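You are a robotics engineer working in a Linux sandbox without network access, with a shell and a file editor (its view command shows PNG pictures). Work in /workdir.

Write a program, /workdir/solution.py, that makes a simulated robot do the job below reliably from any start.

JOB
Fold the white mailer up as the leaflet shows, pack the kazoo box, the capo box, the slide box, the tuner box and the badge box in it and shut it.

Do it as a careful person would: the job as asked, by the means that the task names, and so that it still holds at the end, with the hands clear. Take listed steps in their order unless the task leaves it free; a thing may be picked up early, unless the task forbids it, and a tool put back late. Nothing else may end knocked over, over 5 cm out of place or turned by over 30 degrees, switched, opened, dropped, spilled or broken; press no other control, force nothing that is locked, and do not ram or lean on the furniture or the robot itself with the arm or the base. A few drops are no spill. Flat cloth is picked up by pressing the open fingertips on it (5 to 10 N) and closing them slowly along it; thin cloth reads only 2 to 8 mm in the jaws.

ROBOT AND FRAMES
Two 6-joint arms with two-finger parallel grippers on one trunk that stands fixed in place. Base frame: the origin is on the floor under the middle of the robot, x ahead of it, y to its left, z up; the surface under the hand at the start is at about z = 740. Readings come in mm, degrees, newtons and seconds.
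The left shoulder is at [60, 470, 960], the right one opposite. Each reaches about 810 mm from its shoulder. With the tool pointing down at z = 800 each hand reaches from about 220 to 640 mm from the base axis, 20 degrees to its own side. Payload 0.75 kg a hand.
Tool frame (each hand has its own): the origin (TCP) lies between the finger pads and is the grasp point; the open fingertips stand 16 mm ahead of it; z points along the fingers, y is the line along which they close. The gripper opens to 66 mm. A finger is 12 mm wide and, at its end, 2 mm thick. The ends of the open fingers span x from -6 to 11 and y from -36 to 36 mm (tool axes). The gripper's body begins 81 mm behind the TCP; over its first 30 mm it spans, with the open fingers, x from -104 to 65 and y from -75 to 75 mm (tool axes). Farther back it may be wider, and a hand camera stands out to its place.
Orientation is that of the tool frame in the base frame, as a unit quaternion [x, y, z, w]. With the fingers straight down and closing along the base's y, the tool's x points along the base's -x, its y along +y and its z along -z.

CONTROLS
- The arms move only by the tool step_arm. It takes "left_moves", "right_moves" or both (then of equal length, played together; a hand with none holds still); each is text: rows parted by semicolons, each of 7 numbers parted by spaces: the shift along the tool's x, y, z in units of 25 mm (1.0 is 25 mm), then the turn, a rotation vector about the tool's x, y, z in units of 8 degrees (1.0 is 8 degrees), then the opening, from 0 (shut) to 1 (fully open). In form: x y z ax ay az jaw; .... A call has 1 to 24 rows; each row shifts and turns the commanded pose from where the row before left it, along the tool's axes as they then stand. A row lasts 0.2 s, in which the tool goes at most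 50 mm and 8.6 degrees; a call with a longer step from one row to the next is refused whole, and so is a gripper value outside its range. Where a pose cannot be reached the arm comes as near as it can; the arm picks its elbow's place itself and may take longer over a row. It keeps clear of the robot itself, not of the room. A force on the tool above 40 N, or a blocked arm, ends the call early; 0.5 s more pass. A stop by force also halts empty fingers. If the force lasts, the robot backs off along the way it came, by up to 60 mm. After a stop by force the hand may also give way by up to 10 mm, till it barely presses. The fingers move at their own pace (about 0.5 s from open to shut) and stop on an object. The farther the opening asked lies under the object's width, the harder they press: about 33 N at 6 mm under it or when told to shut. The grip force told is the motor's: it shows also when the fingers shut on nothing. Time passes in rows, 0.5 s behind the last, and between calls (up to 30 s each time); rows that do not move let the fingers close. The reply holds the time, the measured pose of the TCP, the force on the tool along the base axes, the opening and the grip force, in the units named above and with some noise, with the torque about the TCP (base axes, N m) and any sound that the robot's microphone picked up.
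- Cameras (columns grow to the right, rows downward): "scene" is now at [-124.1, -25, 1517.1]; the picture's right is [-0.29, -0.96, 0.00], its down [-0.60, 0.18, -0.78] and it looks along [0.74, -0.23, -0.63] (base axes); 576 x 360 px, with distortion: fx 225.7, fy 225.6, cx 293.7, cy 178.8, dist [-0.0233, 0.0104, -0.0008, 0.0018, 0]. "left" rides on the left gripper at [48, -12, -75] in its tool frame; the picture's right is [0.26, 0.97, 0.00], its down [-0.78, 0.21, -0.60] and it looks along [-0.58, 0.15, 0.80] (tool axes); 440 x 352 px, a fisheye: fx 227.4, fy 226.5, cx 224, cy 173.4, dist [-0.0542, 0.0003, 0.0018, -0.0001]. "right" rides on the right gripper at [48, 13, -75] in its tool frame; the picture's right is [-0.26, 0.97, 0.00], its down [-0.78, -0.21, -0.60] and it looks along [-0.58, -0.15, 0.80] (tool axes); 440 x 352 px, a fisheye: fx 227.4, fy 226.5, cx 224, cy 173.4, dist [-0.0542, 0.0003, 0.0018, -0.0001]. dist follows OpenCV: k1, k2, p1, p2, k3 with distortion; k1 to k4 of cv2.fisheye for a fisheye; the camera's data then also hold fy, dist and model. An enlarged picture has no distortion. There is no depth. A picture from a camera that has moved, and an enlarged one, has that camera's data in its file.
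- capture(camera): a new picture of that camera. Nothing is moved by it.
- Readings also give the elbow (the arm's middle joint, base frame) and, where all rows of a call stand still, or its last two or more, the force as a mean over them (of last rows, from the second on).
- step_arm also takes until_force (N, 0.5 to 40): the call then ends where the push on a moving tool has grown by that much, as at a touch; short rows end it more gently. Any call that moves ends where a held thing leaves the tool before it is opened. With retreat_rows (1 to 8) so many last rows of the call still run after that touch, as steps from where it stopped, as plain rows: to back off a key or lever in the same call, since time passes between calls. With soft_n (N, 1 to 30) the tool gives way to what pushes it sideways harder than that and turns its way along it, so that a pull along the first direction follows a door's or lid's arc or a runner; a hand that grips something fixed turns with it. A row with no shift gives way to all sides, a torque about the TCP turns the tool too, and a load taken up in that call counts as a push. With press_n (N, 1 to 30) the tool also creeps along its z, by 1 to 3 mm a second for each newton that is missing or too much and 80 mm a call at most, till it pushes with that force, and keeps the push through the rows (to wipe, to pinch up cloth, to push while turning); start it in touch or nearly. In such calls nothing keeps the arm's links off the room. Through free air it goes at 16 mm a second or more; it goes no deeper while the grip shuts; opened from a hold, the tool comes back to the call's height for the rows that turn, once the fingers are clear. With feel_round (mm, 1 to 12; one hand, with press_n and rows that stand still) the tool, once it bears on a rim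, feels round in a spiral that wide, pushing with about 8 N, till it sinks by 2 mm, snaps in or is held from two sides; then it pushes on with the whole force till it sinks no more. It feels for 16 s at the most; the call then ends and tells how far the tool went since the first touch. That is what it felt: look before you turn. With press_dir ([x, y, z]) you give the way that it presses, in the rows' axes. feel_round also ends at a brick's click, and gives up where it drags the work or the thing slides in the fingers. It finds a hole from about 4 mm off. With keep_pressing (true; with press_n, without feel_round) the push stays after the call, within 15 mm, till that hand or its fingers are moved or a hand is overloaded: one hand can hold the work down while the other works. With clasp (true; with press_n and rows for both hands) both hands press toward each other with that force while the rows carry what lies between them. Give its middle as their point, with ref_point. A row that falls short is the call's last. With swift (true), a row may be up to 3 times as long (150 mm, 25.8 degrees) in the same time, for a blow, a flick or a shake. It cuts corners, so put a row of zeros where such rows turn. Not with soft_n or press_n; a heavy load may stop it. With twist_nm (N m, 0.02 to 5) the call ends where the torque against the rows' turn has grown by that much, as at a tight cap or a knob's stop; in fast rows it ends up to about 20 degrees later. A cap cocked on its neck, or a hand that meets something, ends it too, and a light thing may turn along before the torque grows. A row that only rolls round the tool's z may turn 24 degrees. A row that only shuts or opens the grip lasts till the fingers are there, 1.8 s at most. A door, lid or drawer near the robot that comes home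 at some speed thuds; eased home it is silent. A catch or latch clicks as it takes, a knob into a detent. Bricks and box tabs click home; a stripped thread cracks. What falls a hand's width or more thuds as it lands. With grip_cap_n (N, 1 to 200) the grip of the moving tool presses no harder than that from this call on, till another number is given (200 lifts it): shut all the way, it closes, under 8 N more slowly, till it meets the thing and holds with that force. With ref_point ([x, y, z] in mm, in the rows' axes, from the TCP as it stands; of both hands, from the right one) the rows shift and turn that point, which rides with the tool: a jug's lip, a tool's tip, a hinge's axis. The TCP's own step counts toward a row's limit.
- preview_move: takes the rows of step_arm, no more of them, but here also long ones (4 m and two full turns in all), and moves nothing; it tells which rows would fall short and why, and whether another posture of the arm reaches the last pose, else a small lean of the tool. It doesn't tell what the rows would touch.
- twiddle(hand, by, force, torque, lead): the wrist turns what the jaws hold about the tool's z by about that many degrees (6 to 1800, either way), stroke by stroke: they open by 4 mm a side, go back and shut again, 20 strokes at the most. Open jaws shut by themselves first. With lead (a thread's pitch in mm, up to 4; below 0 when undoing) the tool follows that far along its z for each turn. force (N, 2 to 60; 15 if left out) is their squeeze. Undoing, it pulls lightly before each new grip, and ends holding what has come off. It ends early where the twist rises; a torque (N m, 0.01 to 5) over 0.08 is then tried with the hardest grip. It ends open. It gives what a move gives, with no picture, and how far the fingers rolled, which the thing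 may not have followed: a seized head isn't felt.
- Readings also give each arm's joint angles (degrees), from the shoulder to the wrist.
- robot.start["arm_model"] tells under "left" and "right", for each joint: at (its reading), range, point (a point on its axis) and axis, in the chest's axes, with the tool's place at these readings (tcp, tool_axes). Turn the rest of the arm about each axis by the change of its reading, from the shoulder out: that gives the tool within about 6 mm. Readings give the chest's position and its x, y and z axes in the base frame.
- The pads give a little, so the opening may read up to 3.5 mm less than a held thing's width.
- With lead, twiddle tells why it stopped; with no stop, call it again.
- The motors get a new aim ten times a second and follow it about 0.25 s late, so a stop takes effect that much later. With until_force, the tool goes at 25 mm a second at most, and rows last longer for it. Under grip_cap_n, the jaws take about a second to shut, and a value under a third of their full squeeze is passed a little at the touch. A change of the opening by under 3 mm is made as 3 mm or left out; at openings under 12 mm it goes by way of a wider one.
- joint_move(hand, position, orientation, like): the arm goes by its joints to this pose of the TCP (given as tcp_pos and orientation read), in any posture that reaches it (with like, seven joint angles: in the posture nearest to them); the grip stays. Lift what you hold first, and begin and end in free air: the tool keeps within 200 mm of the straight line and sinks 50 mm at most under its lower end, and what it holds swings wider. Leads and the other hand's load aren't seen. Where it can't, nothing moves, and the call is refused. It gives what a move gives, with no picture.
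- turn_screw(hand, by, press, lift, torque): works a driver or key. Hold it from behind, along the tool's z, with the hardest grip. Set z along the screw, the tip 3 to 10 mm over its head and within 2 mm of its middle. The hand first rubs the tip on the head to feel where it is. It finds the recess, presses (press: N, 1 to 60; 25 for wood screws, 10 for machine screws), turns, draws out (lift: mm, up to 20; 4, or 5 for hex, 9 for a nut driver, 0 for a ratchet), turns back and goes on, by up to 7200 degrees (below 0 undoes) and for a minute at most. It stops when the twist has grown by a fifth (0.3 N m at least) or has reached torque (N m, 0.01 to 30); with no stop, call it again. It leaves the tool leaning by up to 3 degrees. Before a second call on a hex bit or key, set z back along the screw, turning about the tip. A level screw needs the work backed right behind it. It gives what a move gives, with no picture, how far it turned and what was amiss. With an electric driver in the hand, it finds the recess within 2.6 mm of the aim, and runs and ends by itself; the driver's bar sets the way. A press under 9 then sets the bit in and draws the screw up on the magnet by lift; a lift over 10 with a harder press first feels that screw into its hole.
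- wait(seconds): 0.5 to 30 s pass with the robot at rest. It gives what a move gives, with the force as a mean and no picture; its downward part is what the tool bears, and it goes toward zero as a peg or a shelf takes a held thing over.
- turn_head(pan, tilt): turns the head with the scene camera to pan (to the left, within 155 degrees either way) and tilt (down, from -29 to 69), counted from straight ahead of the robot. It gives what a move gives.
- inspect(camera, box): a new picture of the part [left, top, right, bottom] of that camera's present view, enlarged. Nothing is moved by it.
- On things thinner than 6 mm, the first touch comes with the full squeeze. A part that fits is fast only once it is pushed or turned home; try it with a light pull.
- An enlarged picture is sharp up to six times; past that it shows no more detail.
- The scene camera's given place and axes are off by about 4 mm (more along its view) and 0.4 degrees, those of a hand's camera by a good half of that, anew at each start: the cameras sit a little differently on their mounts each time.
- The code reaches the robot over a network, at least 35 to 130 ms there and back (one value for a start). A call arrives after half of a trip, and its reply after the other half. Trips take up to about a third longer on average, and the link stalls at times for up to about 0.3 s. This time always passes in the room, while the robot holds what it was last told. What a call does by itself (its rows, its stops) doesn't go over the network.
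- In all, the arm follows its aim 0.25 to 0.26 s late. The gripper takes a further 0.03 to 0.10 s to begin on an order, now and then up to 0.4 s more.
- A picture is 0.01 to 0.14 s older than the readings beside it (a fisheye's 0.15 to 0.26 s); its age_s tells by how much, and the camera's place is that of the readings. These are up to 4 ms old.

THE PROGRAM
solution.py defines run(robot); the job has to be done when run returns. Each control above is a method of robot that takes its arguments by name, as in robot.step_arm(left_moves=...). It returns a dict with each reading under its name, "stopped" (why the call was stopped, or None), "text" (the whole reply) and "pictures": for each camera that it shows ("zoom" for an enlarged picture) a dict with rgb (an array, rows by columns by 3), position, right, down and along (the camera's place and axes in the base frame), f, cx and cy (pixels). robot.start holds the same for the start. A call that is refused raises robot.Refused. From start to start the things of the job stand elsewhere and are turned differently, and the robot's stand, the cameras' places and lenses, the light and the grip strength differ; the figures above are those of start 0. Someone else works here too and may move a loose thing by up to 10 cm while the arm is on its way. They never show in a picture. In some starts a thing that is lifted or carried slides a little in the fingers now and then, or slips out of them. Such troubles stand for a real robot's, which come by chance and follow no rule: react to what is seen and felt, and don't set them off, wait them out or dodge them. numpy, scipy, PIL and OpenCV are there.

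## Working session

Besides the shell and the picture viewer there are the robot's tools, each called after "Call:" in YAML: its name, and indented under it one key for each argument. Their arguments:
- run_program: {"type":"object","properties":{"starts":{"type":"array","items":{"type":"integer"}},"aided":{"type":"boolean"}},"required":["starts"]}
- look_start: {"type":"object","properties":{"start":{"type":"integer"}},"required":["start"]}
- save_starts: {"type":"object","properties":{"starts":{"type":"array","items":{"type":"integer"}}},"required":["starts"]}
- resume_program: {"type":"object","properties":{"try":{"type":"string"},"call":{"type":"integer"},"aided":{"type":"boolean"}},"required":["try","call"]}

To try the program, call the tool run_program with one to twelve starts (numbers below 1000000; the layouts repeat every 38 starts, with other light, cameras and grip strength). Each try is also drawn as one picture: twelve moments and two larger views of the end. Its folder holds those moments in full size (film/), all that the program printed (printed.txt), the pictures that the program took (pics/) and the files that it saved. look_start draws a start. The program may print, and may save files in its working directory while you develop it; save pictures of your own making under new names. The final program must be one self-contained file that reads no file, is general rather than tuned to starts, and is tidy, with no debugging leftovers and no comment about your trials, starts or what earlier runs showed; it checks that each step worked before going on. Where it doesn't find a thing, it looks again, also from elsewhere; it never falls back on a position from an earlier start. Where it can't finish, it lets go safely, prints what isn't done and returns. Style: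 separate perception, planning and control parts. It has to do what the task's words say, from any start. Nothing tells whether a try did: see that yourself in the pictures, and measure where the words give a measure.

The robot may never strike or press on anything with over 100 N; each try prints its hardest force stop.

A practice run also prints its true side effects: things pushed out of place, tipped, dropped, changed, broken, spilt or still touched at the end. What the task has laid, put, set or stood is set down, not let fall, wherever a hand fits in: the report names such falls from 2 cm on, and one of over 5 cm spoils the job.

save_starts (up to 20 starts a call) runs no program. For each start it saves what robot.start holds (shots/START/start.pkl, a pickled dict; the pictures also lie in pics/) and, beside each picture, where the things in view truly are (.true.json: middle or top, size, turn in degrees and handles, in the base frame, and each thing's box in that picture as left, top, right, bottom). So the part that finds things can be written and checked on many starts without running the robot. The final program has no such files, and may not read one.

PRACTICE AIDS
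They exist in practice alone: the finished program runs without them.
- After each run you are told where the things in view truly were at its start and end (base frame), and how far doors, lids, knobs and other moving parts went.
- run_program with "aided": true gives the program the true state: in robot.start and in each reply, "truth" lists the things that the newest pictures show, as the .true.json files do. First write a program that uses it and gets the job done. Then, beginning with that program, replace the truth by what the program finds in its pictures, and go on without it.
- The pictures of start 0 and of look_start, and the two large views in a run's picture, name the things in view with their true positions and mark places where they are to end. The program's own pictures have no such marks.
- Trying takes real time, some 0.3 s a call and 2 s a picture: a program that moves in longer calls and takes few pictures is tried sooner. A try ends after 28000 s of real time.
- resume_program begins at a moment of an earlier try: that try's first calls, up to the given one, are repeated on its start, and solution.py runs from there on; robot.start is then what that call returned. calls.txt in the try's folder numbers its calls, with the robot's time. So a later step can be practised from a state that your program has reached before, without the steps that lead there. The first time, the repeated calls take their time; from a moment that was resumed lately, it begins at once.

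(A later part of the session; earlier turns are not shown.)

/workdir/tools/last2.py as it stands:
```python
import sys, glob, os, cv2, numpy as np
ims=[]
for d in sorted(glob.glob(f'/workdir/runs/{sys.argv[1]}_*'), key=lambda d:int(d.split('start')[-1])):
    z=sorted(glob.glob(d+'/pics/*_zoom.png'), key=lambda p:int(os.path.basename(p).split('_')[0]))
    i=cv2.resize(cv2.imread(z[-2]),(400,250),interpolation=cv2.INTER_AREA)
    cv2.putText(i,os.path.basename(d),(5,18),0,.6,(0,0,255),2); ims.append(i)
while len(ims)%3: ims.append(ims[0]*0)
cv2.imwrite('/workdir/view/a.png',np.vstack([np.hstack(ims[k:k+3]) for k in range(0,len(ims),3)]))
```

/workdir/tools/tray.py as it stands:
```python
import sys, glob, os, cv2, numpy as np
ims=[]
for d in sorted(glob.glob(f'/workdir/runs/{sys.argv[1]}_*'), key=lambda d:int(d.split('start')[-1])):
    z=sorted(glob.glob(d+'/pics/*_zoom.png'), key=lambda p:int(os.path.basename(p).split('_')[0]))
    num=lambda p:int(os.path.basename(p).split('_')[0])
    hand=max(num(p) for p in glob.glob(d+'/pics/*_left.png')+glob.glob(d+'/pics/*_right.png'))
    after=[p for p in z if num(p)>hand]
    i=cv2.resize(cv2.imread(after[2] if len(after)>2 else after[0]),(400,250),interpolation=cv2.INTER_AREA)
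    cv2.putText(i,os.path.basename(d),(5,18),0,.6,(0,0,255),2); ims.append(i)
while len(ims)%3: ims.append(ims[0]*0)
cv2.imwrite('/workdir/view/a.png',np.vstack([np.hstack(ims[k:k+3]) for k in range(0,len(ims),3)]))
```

View /workdir/view/b.png

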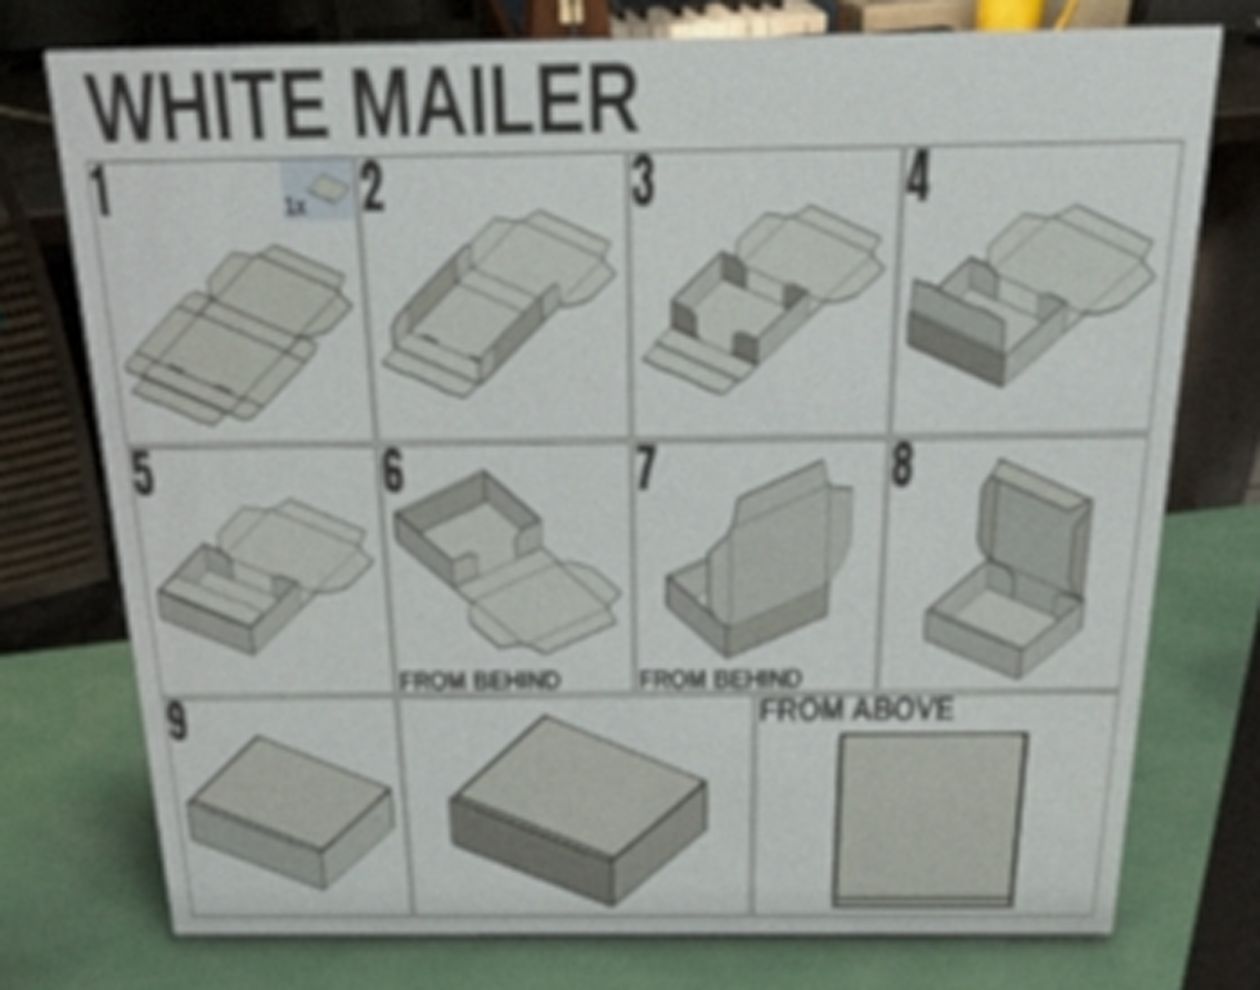

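Call:
run_program:
  starts: [121,124,125,126,127,128,129,130,131,132,138,173]

```text
start 121: the program ran to its end; ended at 1778 s after 1031 calls; force stops 1, the hardest at 40 N; side effects: none; picture: runs/131_start121/film.png
truly, at the start (base frame, mm): white mailer middle [377.0, -321.0, 741.0], turned 150.0 degrees; kazoo box middle [286.0, 54.0, 760.0], turned 101.0 degrees; white mailer inside top [376.0, -322.0, 743.0], turned 150.0 degrees; capo box middle [358.0, 64.0, 759.0], turned 94.0 degrees; slide box middle [430.0, 74.0, 761.0], turned 103.0 degrees; tuner box middle [513.0, 42.0, 760.0], turned 95.0 degrees; badge box middle [500.0, 129.0, 758.0], turned 102.0 degrees; order board middle [403.0, 70.0, 744.0], turned 98.0 degrees; white mailer right side middle [262.0, -254.0, 741.0], turned to 0.0 degrees (shut 90.0, open 0.0); white mailer right front ear middle [320.0, -153.0, 741.0], turned to -0.0 degrees (shut 90.0, open 0.0); white mailer front wall middle [436.0, -218.0, 741.0], turned to -0.0 degrees (shut 90.0, open 0.0); white mailer wall top middle [451.0, -192.0, 741.0], turned to -0.0 degrees (shut 90.0, open 0.0); white mailer inner wall middle [465.0, -167.0, 741.0], turned to -0.0 degrees (shut 90.0, open 0.0); white mailer right back ear middle [203.0, -356.0, 741.0], turned to 0.0 degrees (shut 90.0, open 0.0); white mailer back wall middle [318.0, -423.0, 741.0], turned to -0.0 degrees (shut 90.0, open 0.0); white mailer left side middle [493.0, -387.0, 741.0], turned to 0.0 degrees (shut 90.0, open 0.0)
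truly, at the end (base frame, mm): white mailer inside top [445.0, -203.0, 743.0], turned -175.0 degrees; badge box middle [445.0, -164.0, 752.0], turned 5.0 degrees; white mailer back wall middle [453.0, -293.0, 768.0], turned to 89.2 degrees (shut 90.0, open 0.0); white mailer right lid wing middle [345.0, -213.0, 771.0], turned to 93.5 degrees (shut 90.0, open 0.0); white mailer right side middle [338.0, -211.0, 768.0], turned to 89.5 degrees (shut 90.0, open 0.0)
truly, parts that move: white mailer right side turns from 90 (shut) to 0 (open) degrees: 0 at the start, 0 to 143.7 on the way, 89.5 at the end; white mailer right front ear turns from 90 (shut) to 0 (open) degrees: -0 at the start, -20 to 125.5 on the way, 89.6 at the end; white mailer front wall turns from 90 (shut) to 0 (open) degrees: -0 at the start, -0 to 90.7 on the way, 89.5 at the end; white mailer wall top turns from 90 (shut) to 0 (open) degrees: -0 at the start, -0.1 to 96.7 on the way, 80.9 at the end; white mailer inner wall turns from 90 (shut) to 0 (open) degrees: -0 at the start, -0.1 to 102.5 on the way, 98.2 at the end; white mailer right back ear turns from 90 (shut) to 0 (open) degrees: 0 at the start, -20.2 to 117.6 on the way, 89.6 at the end; white mailer back wall turns from 90 (shut) to 0 (open) degrees: -0 at the start, -0.6 to 90.5 on the way, 89.2 at the end; white mailer left side turns from 90 (shut) to 0 (open) degrees: 0 at the start, 0 to 145 on the way, 89.5 at the end
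The mailer is folded, packed and shut.

start 124: the program ran to its end; ended at 1765 s after 1011 calls; force stops 2, the hardest at 40 N; side effects: none; picture: runs/131_start124/film.png
truly, at the start (base frame, mm): white mailer middle [410.0, -231.0, 741.0], turned -160.0 degrees; kazoo box middle [421.0, 288.0, 760.0], turned -11.0 degrees; white mailer inside top [411.0, -233.0, 743.0], turned -160.0 degrees; capo box middle [402.0, 217.0, 759.0], turned -18.0 degrees; slide box middle [384.0, 147.0, 761.0], turned -9.0 degrees; tuner box middle [322.0, 83.0, 760.0], turned -17.0 degrees; badge box middle [408.0, 61.0, 758.0], turned -10.0 degrees; white mailer wall top middle [359.0, -92.0, 741.0], turned to -0.0 degrees (shut 90.0, open 0.0); white mailer front wall middle [369.0, -120.0, 741.0], turned to -0.0 degrees (shut 90.0, open 0.0); white mailer inner wall middle [348.0, -65.0, 741.0], turned to -0.0 degrees (shut 90.0, open 0.0); white mailer right front ear middle [244.0, -167.0, 741.0], turned to -0.0 degrees (shut 90.0, open 0.0); white mailer left front ear middle [494.0, -75.0, 741.0], turned to -0.0 degrees (shut 90.0, open 0.0); order board middle [391.0, 174.0, 744.0], turned -14.0 degrees; white mailer right side middle [285.0, -277.0, 741.0], turned to 0.0 degrees (shut 90.0, open 0.0); white mailer left side middle [535.0, -185.0, 741.0], turned to 0.0 degrees (shut 90.0, open 0.0); white mailer back wall middle [451.0, -342.0, 741.0], turned to -0.0 degrees (shut 90.0, open 0.0)
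truly, at the end (base frame, mm): white mailer middle [429.0, -197.0, 741.0], turned -177.0 degrees; white mailer inside top [429.0, -199.0, 743.0], turned -177.0 degrees; slide box middle [369.0, -243.0, 755.0], turned -88.0 degrees; tuner box middle [366.0, -168.0, 754.0], turned 93.0 degrees; badge box middle [431.0, -161.0, 752.0], turned -177.0 degrees; white mailer back wall middle [434.0, -288.0, 768.0], turned to 90.2 degrees (shut 90.0, open 0.0); white mailer right lid wing middle [327.0, -204.0, 771.0], turned to 91.0 degrees (shut 90.0, open 0.0); white mailer right side middle [322.0, -203.0, 768.0], turned to 89.4 degrees (shut 90.0, open 0.0)
truly, parts that move: white mailer wall top turns from 90 (shut) to 0 (open) degrees: -0 at the start, -0.1 to 97.4 on the way, 80.9 at the end; white mailer front wall turns from 90 (shut) to 0 (open) degrees: -0 at the start, -0 to 90.6 on the way, 89.5 at the end; white mailer inner wall turns from 90 (shut) to 0 (open) degrees: -0 at the start, -0.1 to 108.9 on the way, 98.3 at the end; white mailer right front ear turns from 90 (shut) to 0 (open) degrees: -0 at the start, -31.5 to 137.5 on the way, 89.6 at the end; white mailer left front ear turns from 90 (shut) to 0 (open) degrees: -0 at the start, -27.2 to 132.7 on the way, 89.6 at the end; white mailer right side turns from 90 (shut) to 0 (open) degrees: 0 at the start, 0 to 150.1 on the way, 89.4 at the end; white mailer left side turns from 90 (shut) to 0 (open) degrees: 0 at the start, 0 to 146.3 on the way, 89.4 at the end; white mailer back wall turns from 90 (shut) to 0 (open) degrees: -0 at the start, -0.8 to 90.5 on the way, 90.2 at the end
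The mailer is folded, packed and shut.

start 125: the program ran to its end; ended at 1833 s after 1090 calls; force stops 2, the hardest at 41 N; side effects: none; picture: runs/131_start125/film.png
truly, at the start (base frame, mm): white mailer middle [455.0, -205.0, 741.0], turned 173.0 degrees; kazoo box middle [346.0, 183.0, 760.0], turned 79.0 degrees; white mailer inside top [455.0, -206.0, 743.0], turned 173.0 degrees; capo box middle [417.0, 166.0, 759.0], turned 72.0 degrees; slide box middle [488.0, 149.0, 761.0], turned 81.0 degrees; tuner box middle [553.0, 89.0, 760.0], turned 73.0 degrees; badge box middle [573.0, 174.0, 758.0], turned 80.0 degrees; order board middle [461.0, 156.0, 744.0], turned 76.0 degrees; white mailer right front ear middle [338.0, -71.0, 741.0], turned to -0.0 degrees (shut 90.0, open 0.0); white mailer right side middle [323.0, -188.0, 741.0], turned to 0.0 degrees (shut 90.0, open 0.0); white mailer front wall middle [470.0, -87.0, 741.0], turned to -0.0 degrees (shut 90.0, open 0.0); white mailer right back ear middle [309.0, -304.0, 741.0], turned to 0.0 degrees (shut 90.0, open 0.0); white mailer wall top middle [474.0, -58.0, 741.0], turned to -0.0 degrees (shut 90.0, open 0.0); white mailer inner wall middle [478.0, -29.0, 741.0], turned to -0.0 degrees (shut 90.0, open 0.0); white mailer back wall middle [440.0, -322.0, 741.0], turned to -0.0 degrees (shut 90.0, open 0.0)
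truly, at the end (base frame, mm): white mailer middle [471.0, -119.0, 741.0], turned -178.0 degrees; badge box middle [474.0, -81.0, 752.0], turned 92.0 degrees
truly, parts that move: white mailer right front ear turns from 90 (shut) to 0 (open) degrees: -0 at the start, -21.7 to 132.7 on the way, 89.6 at the end; white mailer right side turns from 90 (shut) to 0 (open) degrees: 0 at the start, 0 to 143.7 on the way, 89.6 at the end; white mailer front wall turns from 90 (shut) to 0 (open) degrees: -0 at the start, -0 to 90.7 on the way, 89.6 at the end; white mailer right back ear turns from 90 (shut) to 0 (open) degrees: 0 at the start, -22 to 128.9 on the way, 89.5 at the end; white mailer wall top turns from 90 (shut) to 0 (open) degrees: -0 at the start, -0.1 to 98.3 on the way, 80.1 at the end; white mailer inner wall turns from 90 (shut) to 0 (open) degrees: -0 at the start, -0.1 to 109.6 on the way, 99 at the end; white mailer back wall turns from 90 (shut) to 0 (open) degrees: -0 at the start, -0.7 to 90.5 on the way, 87.7 at the end; white mailer right lid wing turns from 90 (shut) to 0 (open) degrees: 0 at the start, 0 to 166 on the way, 90.6 at the end
Setback: the far wing stands at 1 degrees only.
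The mailer is folded, packed and shut.

start 126: the program ran to its end; ended at 1623 s after 922 calls; force stops 0; side effects: none; picture: runs/131_start126/film.png
truly, at the start (base frame, mm): white mailer middle [437.0, -326.0, 741.0], turned -160.0 degrees; kazoo box middle [353.0, 160.0, 760.0], turned 41.0 degrees; white mailer inside top [437.0, -327.0, 743.0], turned -160.0 degrees; capo box middle [397.0, 103.0, 759.0], turned 34.0 degrees; slide box middle [442.0, 45.0, 761.0], turned 43.0 degrees; tuner box middle [454.0, -43.0, 760.0], turned 35.0 degrees; badge box middle [524.0, 11.0, 758.0], turned 42.0 degrees; order board middle [425.0, 67.0, 744.0], turned 38.0 degrees; white mailer wall top middle [387.0, -186.0, 741.0], turned to -0.0 degrees (shut 90.0, open 0.0); white mailer inner wall middle [378.0, -158.0, 741.0], turned to -0.0 degrees (shut 90.0, open 0.0); white mailer front wall middle [397.0, -214.0, 741.0], turned to -0.0 degrees (shut 90.0, open 0.0); white mailer right front ear middle [272.0, -259.0, 741.0], turned to -0.0 degrees (shut 90.0, open 0.0); white mailer left front ear middle [523.0, -171.0, 741.0], turned to -0.0 degrees (shut 90.0, open 0.0); white mailer right side middle [311.0, -370.0, 741.0], turned to 0.0 degrees (shut 90.0, open 0.0); white mailer left side middle [562.0, -281.0, 741.0], turned to 0.0 degrees (shut 90.0, open 0.0); white mailer back wall middle [476.0, -437.0, 741.0], turned to -0.0 degrees (shut 90.0, open 0.0)
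truly, at the end (base frame, mm): white mailer middle [404.0, -213.0, 741.0], turned -178.0 degrees; kazoo box middle [471.0, -215.0, 754.0], turned -88.0 degrees; white mailer inside top [404.0, -215.0, 743.0], turned -178.0 degrees; capo box middle [410.0, -247.0, 753.0], turned 92.0 degrees; slide box middle [340.0, -253.0, 755.0], turned 92.0 degrees; tuner box middle [337.0, -181.0, 754.0], turned -178.0 degrees; badge box middle [406.0, -175.0, 752.0], turned 92.0 degrees; white mailer right back ear middle [329.0, -304.0, 768.0], turned to 89.8 degrees (shut 90.0, open 0.0); white mailer back wall middle [406.0, -305.0, 768.0], turned to 90.2 degrees (shut 90.0, open 0.0); white mailer left back ear middle [484.0, -299.0, 768.0], turned to 89.8 degrees (shut 90.0, open 0.0); white mailer right lid wing middle [304.0, -218.0, 771.0], turned to 95.1 degrees (shut 90.0, open 0.0); white mailer right side middle [297.0, -216.0, 768.0], turned to 89.4 degrees (shut 90.0, open 0.0); white mailer lid middle [404.0, -218.0, 792.0], turned to 91.3 degrees (shut 90.0, open 0.0)
truly, parts that move: white mailer wall top turns from 90 (shut) to 0 (open) degrees: -0 at the start, -0.1 to 97.1 on the way, 80.8 at the end; white mailer inner wall turns from 90 (shut) to 0 (open) degrees: -0 at the start, -0.1 to 109.9 on the way, 98.3 at the end; white mailer front wall turns from 90 (shut) to 0 (open) degrees: -0 at the start, -0 to 90.7 on the way, 89.5 at the end; white mailer right front ear turns from 90 (shut) to 0 (open) degrees: -0 at the start, -25.7 to 129.9 on the way, 89.6 at the end; white mailer left front ear turns from 90 (shut) to 0 (open) degrees: -0 at the start, -19.3 to 129.2 on the way, 89.6 at the end; white mailer right side turns from 90 (shut) to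 0 (open) degrees: 0 at the start, 0 to 148 on the way, 89.4 at the end; white mailer left side turns from 90 (shut) to 0 (open) degrees: 0 at the start, 0 to 145.2 on the way, 89.4 at the end; white mailer back wall turns from 90 (shut) to 0 (open) degrees: -0 at the start, -0.8 to 90.5 on the way, 90.2 at the end
The mailer is folded, packed and shut.

start 127: the program ran to its end; ended at 1686 s after 1023 calls; force stops 2, the hardest at 42 N; side effects: none; picture: runs/131_start127/film.png
truly, at the start (base frame, mm): white mailer middle [401.0, -261.0, 741.0], turned -154.0 degrees; kazoo box middle [549.0, 64.0, 760.0], turned -87.0 degrees; white mailer inside top [402.0, -262.0, 743.0], turned -154.0 degrees; capo box middle [476.0, 64.0, 759.0], turned -94.0 degrees; slide box middle [403.0, 64.0, 761.0], turned -85.0 degrees; tuner box middle [326.0, 109.0, 760.0], turned -93.0 degrees; badge box middle [325.0, 21.0, 758.0], turned -86.0 degrees; white mailer back wall middle [453.0, -367.0, 741.0], turned to -0.0 degrees (shut 90.0, open 0.0); white mailer left side middle [520.0, -202.0, 741.0], turned to 0.0 degrees (shut 90.0, open 0.0); white mailer left back ear middle [572.0, -307.0, 741.0], turned to 0.0 degrees (shut 90.0, open 0.0); white mailer right side middle [281.0, -319.0, 741.0], turned to 0.0 degrees (shut 90.0, open 0.0); white mailer front wall middle [349.0, -154.0, 741.0], turned to -0.0 degrees (shut 90.0, open 0.0); order board middle [431.0, 64.0, 744.0], turned -90.0 degrees; white mailer right back ear middle [333.0, -425.0, 741.0], turned to 0.0 degrees (shut 90.0, open 0.0); white mailer wall top middle [335.0, -128.0, 741.0], turned to -0.0 degrees (shut 90.0, open 0.0); white mailer left front ear middle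 [468.0, -96.0, 741.0], turned to -0.0 degrees (shut 90.0, open 0.0)
truly, at the end (base frame, mm): white mailer middle [390.0, -190.0, 741.0], turned 170.0 degrees; kazoo box middle [454.0, -204.0, 754.0], turned -100.0 degrees; white mailer inside top [390.0, -192.0, 743.0], turned 170.0 degrees; capo box middle [388.0, -222.0, 753.0], turned -100.0 degrees; slide box middle [322.0, -218.0, 755.0], turned -100.0 degrees; badge box middle [397.0, -150.0, 752.0], turned 81.0 degrees; white mailer back wall middle [374.0, -280.0, 768.0], turned to 90.2 degrees (shut 90.0, open 0.0); white mailer lid middle [389.0, -195.0, 792.0], turned to 91.6 degrees (shut 90.0, open 0.0)
truly, parts that move: white mailer back wall turns from 90 (shut) to 0 (open) degrees: -0 at the start, -0.8 to 90.5 on the way, 90.2 at the end; white mailer left side turns from 90 (shut) to 0 (open) degrees: 0 at the start, 0 to 148 on the way, 89.4 at the end; white mailer left back ear turns from 90 (shut) to 0 (open) degrees: 0 at the start, -28.4 to 134.6 on the way, 89.7 at the end; white mailer right side turns from 90 (shut) to 0 (open) degrees: 0 at the start, 0 to 148.9 on the way, 89.4 at the end; white mailer front wall turns from 90 (shut) to 0 (open) degrees: -0 at the start, -0 to 91.1 on the way, 89.5 at the end; white mailer right back ear turns from 90 (shut) to 0 (open) degrees: 0 at the start, -27.3 to 132.7 on the way, 89.7 at the end; white mailer wall top turns from 90 (shut) to 0 (open) degrees: -0 at the start, -0.1 to 97.3 on the way, 80.4 at the end; white mailer left front ear turns from 90 (shut) to 0 (open) degrees: -0 at the start, -28.1 to 136 on the way, 89.6 at the end
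Setback: the near wall stands at 42 degrees only.
Setback: the kazoo box is out of reach.
Setback: the kazoo box is out of reach.
Setback: the kazoo box is out of reach.
Setback: the kazoo box is out of reach.
The mailer is folded, packed and shut.

start 128: the program ran to its end; ended at 1848 s after 1089 calls; force stops 1, the hardest at 43 N; side effects: none; picture: runs/131_start128/film.png
truly, at the start (base frame, mm): white mailer middle [384.0, -205.0, 741.0], turned 161.0 degrees; kazoo box middle [289.0, 188.0, 760.0], turned 89.0 degrees; white mailer inside top [384.0, -206.0, 743.0], turned 161.0 degrees; capo box middle [361.0, 183.0, 759.0], turned 82.0 degrees; slide box middle [434.0, 178.0, 761.0], turned 91.0 degrees; tuner box middle [508.0, 129.0, 760.0], turned 83.0 degrees; badge box middle [514.0, 217.0, 758.0], turned 90.0 degrees; order board middle [406.0, 180.0, 744.0], turned 86.0 degrees; white mailer right side middle [258.0, -161.0, 741.0], turned to 0.0 degrees (shut 90.0, open 0.0); white mailer right front ear middle [297.0, -50.0, 741.0], turned to -0.0 degrees (shut 90.0, open 0.0); white mailer front wall middle [423.0, -93.0, 741.0], turned to -0.0 degrees (shut 90.0, open 0.0); white mailer wall top middle [432.0, -64.0, 741.0], turned to -0.0 degrees (shut 90.0, open 0.0); white mailer inner wall middle [442.0, -37.0, 741.0], turned to -0.0 degrees (shut 90.0, open 0.0); white mailer right back ear middle [220.0, -272.0, 741.0], turned to 0.0 degrees (shut 90.0, open 0.0); white mailer back wall middle [346.0, -316.0, 741.0], turned to -0.0 degrees (shut 90.0, open 0.0); orange cloth middle [657.0, 194.0, 757.0], its own corners [[632.0, 291.0, 741.0], [666.0, 218.0, 741.0], [744.0, 106.0, 741.0], [571.0, 185.0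, 741.0]], 29% lying open
truly, at the end (base frame, mm): white mailer middle [430.0, -185.0, 741.0], turned -176.0 degrees; badge box middle [432.0, -151.0, 752.0], turned 4.0 degrees; white mailer back wall middle [436.0, -277.0, 768.0], turned to 87.5 degrees (shut 90.0, open 0.0); white mailer right lid wing middle [329.0, -194.0, 776.0], turned to 92.0 degrees (shut 90.0, open 0.0)
truly, parts that move: white mailer right side turns from 90 (shut) to 0 (open) degrees: 0 at the start, 0 to 147.4 on the way, 89.4 at the end; white mailer right front ear turns from 90 (shut) to 0 (open) degrees: -0 at the start, -24.6 to 129.4 on the way, 89.6 at the end; white mailer front wall turns from 90 (shut) to 0 (open) degrees: -0 at the start, -0 to 90.7 on the way, 89.5 at the end; white mailer wall top turns from 90 (shut) to 0 (open) degrees: -0 at the start, -0.1 to 97.3 on the way, 80.1 at the end; white mailer inner wall turns from 90 (shut) to 0 (open) degrees: -0 at the start, -0 to 111.4 on the way, 99 at the end; white mailer right back ear turns from 90 (shut) to 0 (open) degrees: 0 at the start, -24.7 to 131 on the way, 89.4 at the end; white mailer back wall turns from 90 (shut) to 0 (open) degrees: -0 at the start, -0.7 to 90.5 on the way, 87.5 at the end; white mailer left side turns from 90 (shut) to 0 (open) degrees: 0 at the start, 0 to 144.3 on the way, 89.4 at the end
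The mailer is folded, packed and shut.

start 129: the program ran to its end; ended at 1837 s after 1107 calls; force stops 1, the hardest at 40 N; side effects: none; picture: runs/131_start129/film.png
truly, at the start (base frame, mm): white mailer middle [386.0, -307.0, 741.0], turned 169.0 degrees; kazoo box middle [559.0, 119.0, 760.0], turned -81.0 degrees; white mailer inside top [385.0, -308.0, 743.0], turned 169.0 degrees; capo box middle [487.0, 112.0, 759.0], turned -88.0 degrees; slide box middle [414.0, 105.0, 761.0], turned -79.0 degrees; tuner box middle [333.0, 141.0, 760.0], turned -87.0 degrees; badge box middle [342.0, 54.0, 758.0], turned -80.0 degrees; order board middle [442.0, 108.0, 744.0], turned -84.0 degrees; white mailer front wall middle [408.0, -191.0, 741.0], turned to -0.0 degrees (shut 90.0, open 0.0); white mailer wall top middle [414.0, -161.0, 741.0], turned to -0.0 degrees (shut 90.0, open 0.0); white mailer right front ear middle [277.0, -166.0, 741.0], turned to -0.0 degrees (shut 90.0, open 0.0); white mailer inner wall middle [419.0, -133.0, 741.0], turned to -0.0 degrees (shut 90.0, open 0.0); white mailer right side middle [255.0, -282.0, 741.0], turned to -0.0 degrees (shut 90.0, open 0.0); white mailer left front ear middle [538.0, -217.0, 741.0], turned to -0.0 degrees (shut 90.0, open 0.0); white mailer left side middle [516.0, -332.0, 741.0], turned to 0.0 degrees (shut 90.0, open 0.0); white mailer back wall middle [363.0, -423.0, 741.0], turned to -0.0 degrees (shut 90.0, open 0.0)
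truly, at the end (base frame, mm): white mailer middle [389.0, -216.0, 741.0], turned 178.0 degrees; white mailer inside top [389.0, -218.0, 743.0], turned 178.0 degrees; slide box middle [324.0, -255.0, 755.0], turned 89.0 degrees; tuner box middle [332.0, -183.0, 754.0], turned 0.0 degrees; badge box middle [394.0, -178.0, 752.0], turned 89.0 degrees; white mailer back wall middle [386.0, -308.0, 768.0], turned to 90.2 degrees (shut 90.0, open 0.0); white mailer lid middle [388.0, -221.0, 792.0], turned to 91.3 degrees (shut 90.0, open 0.0); white mailer right lid wing middle [287.0, -215.0, 771.0], turned to 90.9 degrees (shut 90.0, open 0.0); white mailer right side middle [282.0, -213.0, 768.0], turned to 89.4 degrees (shut 90.0, open 0.0)
truly, parts that move: white mailer front wall turns from 90 (shut) to 0 (open) degrees: -0 at the start, -0 to 90.6 on the way, 89.5 at the end; white mailer wall top turns from 90 (shut) to 0 (open) degrees: -0 at the start, -0.1 to 97.2 on the way, 80.6 at the end; white mailer right front ear turns from 90 (shut) to 0 (open) degrees: -0 at the start, -32.1 to 137 on the way, 89.6 at the end; white mailer inner wall turns from 90 (shut) to 0 (open) degrees: -0 at the start, -0.1 to 109.5 on the way, 98.5 at the end; white mailer right side turns from 90 (shut) to 0 (open) degrees: -0 at the start, -0 to 150.4 on the way, 89.4 at the end; white mailer left front ear turns from 90 (shut) to 0 (open) degrees: -0 at the start, -17.7 to 132.3 on the way, 89.6 at the end; white mailer left side turns from 90 (shut) to 0 (open) degrees: 0 at the start, 0 to 144.7 on the way, 89.4 at the end; white mailer back wall turns from 90 (shut) to 0 (open) degrees: -0 at the start, -0.4 to 90.5 on the way, 90.2 at the end
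Setback: the near wall stands at -0 degrees only.
The mailer is folded, packed and shut.

start 130: the program ran to its end; ended at 1753 s after 1033 calls; force stops 2, the hardest at 41 N; side effects: none; picture: runs/131_start130/film.png
truly, at the start (base frame, mm): white mailer middle [435.0, -309.0, 741.0], turned 170.0 degrees; kazoo box middle [506.0, 289.0, 760.0], turned -5.0 degrees; white mailer inside top [435.0, -310.0, 743.0], turned 170.0 degrees; capo box middle [497.0, 217.0, 759.0], turned -12.0 degrees; slide box middle [487.0, 144.0, 761.0], turned -3.0 degrees; tuner box middle [434.0, 74.0, 760.0], turned -11.0 degrees; badge box middle [521.0, 62.0, 758.0], turned -4.0 degrees; order board middle [491.0, 172.0, 744.0], turned -8.0 degrees; white mailer right front ear middle [324.0, -170.0, 741.0], turned to -0.0 degrees (shut 90.0, open 0.0); white mailer right side middle [304.0, -286.0, 741.0], turned to -0.0 degrees (shut 90.0, open 0.0); white mailer front wall middle [455.0, -192.0, 741.0], turned to -0.0 degrees (shut 90.0, open 0.0); white mailer wall top middle [460.0, -162.0, 741.0], turned to -0.0 degrees (shut 90.0, open 0.0); white mailer inner wall middle [465.0, -134.0, 741.0], turned to -0.0 degrees (shut 90.0, open 0.0); white mailer right back ear middle [284.0, -402.0, 741.0], turned to 0.0 degrees (shut 90.0, open 0.0); white mailer back wall middle [415.0, -425.0, 741.0], turned to -0.0 degrees (shut 90.0, open 0.0); white mailer left front ear middle [586.0, -215.0, 741.0], turned to -0.0 degrees (shut 90.0, open 0.0)
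truly, at the end (base frame, mm): white mailer middle [472.0, -174.0, 741.0], turned -177.0 degrees; badge box middle [474.0, -134.0, 752.0], turned -177.0 degrees; white mailer back wall middle [477.0, -266.0, 768.0], turned to 90.2 degrees (shut 90.0, open 0.0)
truly, parts that move: white mailer right front ear turns from 90 (shut) to 0 (open) degrees: -0 at the start, -32.8 to 137.3 on the way, 89.6 at the end; white mailer right side turns from 90 (shut) to 0 (open) degrees: -0 at the start, -0 to 150.5 on the way, 89.4 at the end; white mailer front wall turns from 90 (shut) to 0 (open) degrees: -0 at the start, -0 to 90.6 on the way, 89.5 at the end; white mailer wall top turns from 90 (shut) to 0 (open) degrees: -0 at the start, -0.1 to 97.3 on the way, 81.9 at the end; white mailer inner wall turns from 90 (shut) to 0 (open) degrees: -0 at the start, -0 to 106.3 on the way, 97.2 at the end; white mailer right back ear turns from 90 (shut) to 0 (open) degrees: 0 at the start, -33 to 135.6 on the way, 89.7 at the end; white mailer back wall turns from 90 (shut) to 0 (open) degrees: -0 at the start, -0.5 to 90.5 on the way, 90.2 at the end; white mailer left front ear turns from 90 (shut) to 0 (open) degrees: -0 at the start, -20.3 to 131.4 on the way, 89.6 at the end
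Setback: the kazoo box has been moved.
The mailer is folded, packed and shut.

start 131: the program ran to its end; ended at 1744 s after 1051 calls; force stops 1, the hardest at 40 N; side effects: none; picture: runs/131_start131/film.png
truly, at the start (base frame, mm): white mailer middle [433.0, -227.0, 741.0], turned 177.0 degrees; kazoo box middle [451.0, 56.0, 760.0], turned -161.0 degrees; white mailer inside top [433.0, -229.0, 743.0], turned 177.0 degrees; capo box middle [430.0, 126.0, 759.0], turned -168.0 degrees; slide box middle [409.0, 196.0, 761.0], turned -159.0 degrees; tuner box middle [430.0, 282.0, 760.0], turned -167.0 degrees; badge box middle [345.0, 257.0, 758.0], turned -160.0 degrees; order board middle [417.0, 169.0, 744.0], turned -164.0 degrees; white mailer right front ear middle [306.0, -102.0, 741.0], turned to -0.0 degrees (shut 90.0, open 0.0); white mailer right side middle [300.0, -220.0, 741.0], turned to 0.0 degrees (shut 90.0, open 0.0); white mailer front wall middle [439.0, -109.0, 741.0], turned to -0.0 degrees (shut 90.0, open 0.0); white mailer wall top middle [441.0, -79.0, 741.0], turned to -0.0 degrees (shut 90.0, open 0.0); white mailer inner wall middle [442.0, -50.0, 741.0], turned to -0.0 degrees (shut 90.0, open 0.0); white mailer right back ear middle [294.0, -337.0, 741.0], turned to 0.0 degrees (shut 90.0, open 0.0); white mailer back wall middle [426.0, -345.0, 741.0], turned to -0.0 degrees (shut 90.0, open 0.0); white mailer left front ear middle [572.0, -117.0, 741.0], turned to -0.0 degrees (shut 90.0, open 0.0)
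truly, at the end (base frame, mm): badge box middle [447.0, -142.0, 752.0], turned -87.0 degrees; white mailer right back ear middle [370.0, -272.0, 768.0], turned to 89.8 degrees (shut 90.0, open 0.0); white mailer back wall middle [447.0, -273.0, 768.0], turned to 90.2 degrees (shut 90.0, open 0.0)
truly, parts that move: white mailer right front ear turns from 90 (shut) to 0 (open) degrees: -0 at the start, -27.5 to 130.5 on the way, 89.6 at the end; white mailer right side turns from 90 (shut) to 0 (open) degrees: 0 at the start, 0 to 148.7 on the way, 89.4 at the end; white mailer front wall turns from 90 (shut) to 0 (open) degrees: -0 at the start, -0 to 90.7 on the way, 89.5 at the end; white mailer wall top turns from 90 (shut) to 0 (open) degrees: -0 at the start, -0.1 to 96.9 on the way, 80.1 at the end; white mailer inner wall turns from 90 (shut) to 0 (open) degrees: -0 at the start, -0 to 109 on the way, 99 at the end; white mailer right back ear turns from 90 (shut) to 0 (open) degrees: 0 at the start, -27.6 to 125.1 on the way, 89.8 at the end; white mailer back wall turns from 90 (shut) to 0 (open) degrees: -0 at the start, -0.8 to 90.5 on the way, 90.2 at the end; white mailer left front ear turns from 90 (shut) to 0 (open) degrees: -0 at the start, -19.2 to 125.3 on the way, 89.6 at the end
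The mailer is folded, packed and shut.

start 132: the program ran to its end; ended at 1661 s after 985 calls; force stops 0; side effects: none; picture: runs/131_start132/film.png
truly, at the start (base frame, mm): white mailer middle [484.0, -317.0, 741.0], turned -168.0 degrees; kazoo box middle [333.0, 42.0, 760.0], turned 99.0 degrees; white mailer inside top [484.0, -319.0, 743.0], turned -168.0 degrees; capo box middle [405.0, 50.0, 759.0], turned 92.0 degrees; slide box middle [478.0, 58.0, 761.0], turned 101.0 degrees; tuner box middle [559.0, 23.0, 760.0], turned 93.0 degrees; badge box middle [549.0, 110.0, 758.0], turned 100.0 degrees; white mailer right front ear middle [329.0, -230.0, 741.0], turned to -0.0 degrees (shut 90.0, open 0.0); white mailer right side middle [353.0, -345.0, 741.0], turned to 0.0 degrees (shut 90.0, open 0.0); white mailer front wall middle [459.0, -201.0, 741.0], turned to -0.0 degrees (shut 90.0, open 0.0); white mailer wall top middle [453.0, -172.0, 741.0], turned to -0.0 degrees (shut 90.0, open 0.0); order board middle [450.0, 55.0, 744.0], turned 96.0 degrees; white mailer inner wall middle [447.0, -143.0, 741.0], turned to -0.0 degrees (shut 90.0, open 0.0); white mailer right back ear middle [378.0, -460.0, 741.0], turned to 0.0 degrees (shut 90.0, open 0.0); white mailer back wall middle [508.0, -433.0, 741.0], turned to -0.0 degrees (shut 90.0, open 0.0); white mailer left front ear middle [589.0, -175.0, 741.0], turned to -0.0 degrees (shut 90.0, open 0.0)
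truly, at the end (base frame, mm): white mailer inside top [439.0, -194.0, 743.0], turned -176.0 degrees; badge box middle [440.0, -150.0, 752.0], turned 4.0 degrees; white mailer back wall middle [445.0, -285.0, 768.0], turned to 87.7 degrees (shut 90.0, open 0.0); white mailer right lid wing middle [339.0, -203.0, 772.0], turned to 94.0 degrees (shut 90.0, open 0.0); white mailer right side middle [332.0, -199.0, 768.0], turned to 89.5 degrees (shut 90.0, open 0.0)
truly, parts that move: white mailer right front ear turns from 90 (shut) to 0 (open) degrees: -0 at the start, -39.9 to 143.7 on the way, 89.6 at the end; white mailer right side turns from 90 (shut) to 0 (open) degrees: 0 at the start, 0 to 151.8 on the way, 89.5 at the end; white mailer front wall turns from 90 (shut) to 0 (open) degrees: -0 at the start, -0 to 90.7 on the way, 89.5 at the end; white mailer wall top turns from 90 (shut) to 0 (open) degrees: -0 at the start, -0.1 to 96.6 on the way, 80.5 at the end; white mailer inner wall turns from 90 (shut) to 0 (open) degrees: -0 at the start, -0 to 109.2 on the way, 98.6 at the end; white mailer right back ear turns from 90 (shut) to 0 (open) degrees: 0 at the start, -40.1 to 139 on the way, 89.5 at the end; white mailer back wall turns from 90 (shut) to 0 (open) degrees: -0 at the start, -0.9 to 90.5 on the way, 87.7 at the end; white mailer left front ear turns from 90 (shut) to 0 (open) degrees: -0 at the start, -17.8 to 123 on the way, 89.6 at the end
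The mailer is folded, packed and shut.

start 138: the program ran to its end; ended at 1971 s after 1158 calls; force stops 1, the hardest at 41 N; side effects: none; picture: runs/131_start138/film.png
truly, at the start (base frame, mm): white mailer middle [394.0, -132.0, 741.0], turned -165.0 degrees; kazoo box middle [549.0, 203.0, 760.0], turned -100.0 degrees; white mailer inside top [395.0, -134.0, 743.0], turned -165.0 degrees; capo box middle [478.0, 219.0, 759.0], turned -107.0 degrees; slide box middle [407.0, 236.0, 761.0], turned -98.0 degrees; tuner box middle [342.0, 297.0, 760.0], turned -106.0 degrees; badge box middle [322.0, 211.0, 758.0], turned -99.0 degrees; white mailer front wall middle [364.0, -18.0, 741.0], turned to -0.0 degrees (shut 90.0, open 0.0); white mailer wall top middle [357.0, 11.0, 741.0], turned to -0.0 degrees (shut 90.0, open 0.0); white mailer inner wall middle [349.0, 39.0, 741.0], turned to -0.0 degrees (shut 90.0, open 0.0); white mailer right front ear middle [236.0, -52.0, 741.0], turned to -0.0 degrees (shut 90.0, open 0.0); white mailer right side middle [265.0, -166.0, 741.0], turned to 0.0 degrees (shut 90.0, open 0.0); white mailer left front ear middle [493.0, 15.0, 741.0], turned to -0.0 degrees (shut 90.0, open 0.0); white mailer left side middle [523.0, -99.0, 741.0], turned to 0.0 degrees (shut 90.0, open 0.0); white mailer back wall middle [424.0, -247.0, 741.0], turned to -0.0 degrees (shut 90.0, open 0.0); white mailer right back ear middle [295.0, -280.0, 741.0], turned to 0.0 degrees (shut 90.0, open 0.0)
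truly, at the end (base frame, mm): badge box middle [442.0, -142.0, 752.0], turned 95.0 degrees; white mailer back wall middle [449.0, -273.0, 768.0], turned to 87.7 degrees (shut 90.0, open 0.0)
truly, parts that move: white mailer front wall turns from 90 (shut) to 0 (open) degrees: -0 at the start, -0 to 90.7 on the way, 89.5 at the end; white mailer wall top turns from 90 (shut) to 0 (open) degrees: -0 at the start, -0.1 to 97.3 on the way, 80.3 at the end; white mailer inner wall turns from 90 (shut) to 0 (open) degrees: -0 at the start, -0 to 109.2 on the way, 98.9 at the end; white mailer right front ear turns from 90 (shut) to 0 (open) degrees: -0 at the start, -9.8 to 128.9 on the way, 89.6 at the end; white mailer right side turns from 90 (shut) to 0 (open) degrees: 0 at the start, 0 to 139.4 on the way, 89.5 at the end; white mailer left front ear turns from 90 (shut) to 0 (open) degrees: -0 at the start, -17.7 to 123.1 on the way, 89.6 at the end; white mailer left side turns from 90 (shut) to 0 (open) degrees: 0 at the start, 0 to 144.6 on the way, 89.5 at the end; white mailer back wall turns from 90 (shut) to 0 (open) degrees: -0 at the start, -0.9 to 90.5 on the way, 87.7 at the end
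Setback: the kazoo box has been moved.
The mailer is folded, packed and shut.

start 173: the program ran to its end; ended at 1756 s after 1051 calls; force stops 1, the hardest at 42 N; side effects: none; picture: runs/131_start173/film.png
truly, at the start (base frame, mm): white mailer middle [374.0, -350.0, 741.0], turned 154.0 degrees; kazoo box middle [401.0, 201.0, 760.0], turned 9.0 degrees; white mailer inside top [373.0, -352.0, 743.0], turned 154.0 degrees; capo box middle [408.0, 129.0, 759.0], turned 2.0 degrees; slide box middle [415.0, 56.0, 761.0], turned 11.0 degrees; tuner box middle [379.0, -25.0, 760.0], turned 3.0 degrees; badge box middle [467.0, -16.0, 758.0], turned 10.0 degrees; white mailer front wall middle [425.0, -244.0, 741.0], turned to -0.0 degrees (shut 90.0, open 0.0); white mailer wall top middle [438.0, -217.0, 741.0], turned to -0.0 degrees (shut 90.0, open 0.0); white mailer inner wall middle [451.0, -190.0, 741.0], turned to -0.0 degrees (shut 90.0, open 0.0); order board middle [412.0, 84.0, 744.0], turned 6.0 degrees; white mailer left front ear middle [545.0, -302.0, 741.0], turned to -0.0 degrees (shut 90.0, open 0.0); white mailer right front ear middle [305.0, -186.0, 741.0], turned to -0.0 degrees (shut 90.0, open 0.0); white mailer left side middle [494.0, -408.0, 741.0], turned to 0.0 degrees (shut 90.0, open 0.0); white mailer right side middle [254.0, -292.0, 741.0], turned to 0.0 degrees (shut 90.0, open 0.0); mailer leaflet middle [670.0, -249.0, 873.0], turned -88.0 degrees
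truly, at the end (base frame, mm): white mailer middle [427.0, -203.0, 741.0], turned -176.0 degrees; kazoo box middle [492.0, -206.0, 754.0], turned 94.0 degrees; white mailer inside top [427.0, -205.0, 743.0], turned -176.0 degrees; capo box middle [434.0, -233.0, 753.0], turned -86.0 degrees; slide box middle [368.0, -246.0, 755.0], turned -86.0 degrees; tuner box middle [361.0, -176.0, 754.0], turned -176.0 degrees; badge box middle [430.0, -167.0, 752.0], turned -86.0 degrees; white mailer back wall middle [433.0, -294.0, 768.0], turned to 90.2 degrees (shut 90.0, open 0.0); white mailer right lid wing middle [326.0, -212.0, 771.0], turned to 90.0 degrees (shut 90.0, open 0.0); white mailer right side middle [321.0, -210.0, 768.0], turned to 89.4 degrees (shut 90.0, open 0.0); white mailer left back ear middle [510.0, -286.0, 768.0], turned to 89.8 degrees (shut 90.0, open 0.0); white mailer lid middle [428.0, -208.0, 792.0], turned to 91.6 degrees (shut 90.0, open 0.0)
truly, parts that move: white mailer front wall turns from 90 (shut) to 0 (open) degrees: -0 at the start, -0 to 90.7 on the way, 89.5 at the end; white mailer wall top turns from 90 (shut) to 0 (open) degrees: -0 at the start, -0.1 to 96.7 on the way, 80.6 at the end; white mailer inner wall turns from 90 (shut) to 0 (open) degrees: -0 at the start, -0.1 to 109.5 on the way, 98.5 at the end; white mailer left front ear turns from 90 (shut) to 0 (open) degrees: -0 at the start, -17.7 to 130.6 on the way, 89.6 at the end; white mailer right front ear turns from 90 (shut) to 0 (open) degrees: -0 at the start, -25.6 to 129.3 on the way, 89.6 at the end; white mailer left side turns from 90 (shut) to 0 (open) degrees: 0 at the start, 0 to 145 on the way, 89.4 at the end; white mailer right side turns from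 90 (shut) to 0 (open) degrees: 0 at the start, 0 to 148.4 on the way, 89.4 at the end; white mailer back wall turns from 90 (shut) to 0 (open) degrees: -0 at the start, -0.7 to 90.5 on the way, 90.2 at the end
Setback: the kazoo box has been moved.
The mailer is folded, packed and shut.
```

```bash
cd /workdir; python3 tools/last2.py 131; cp view/a.png view/end131.png; python3 tools/tray.py 131; cp view/a.png view/tray131.png
```

```text
(no output)
```

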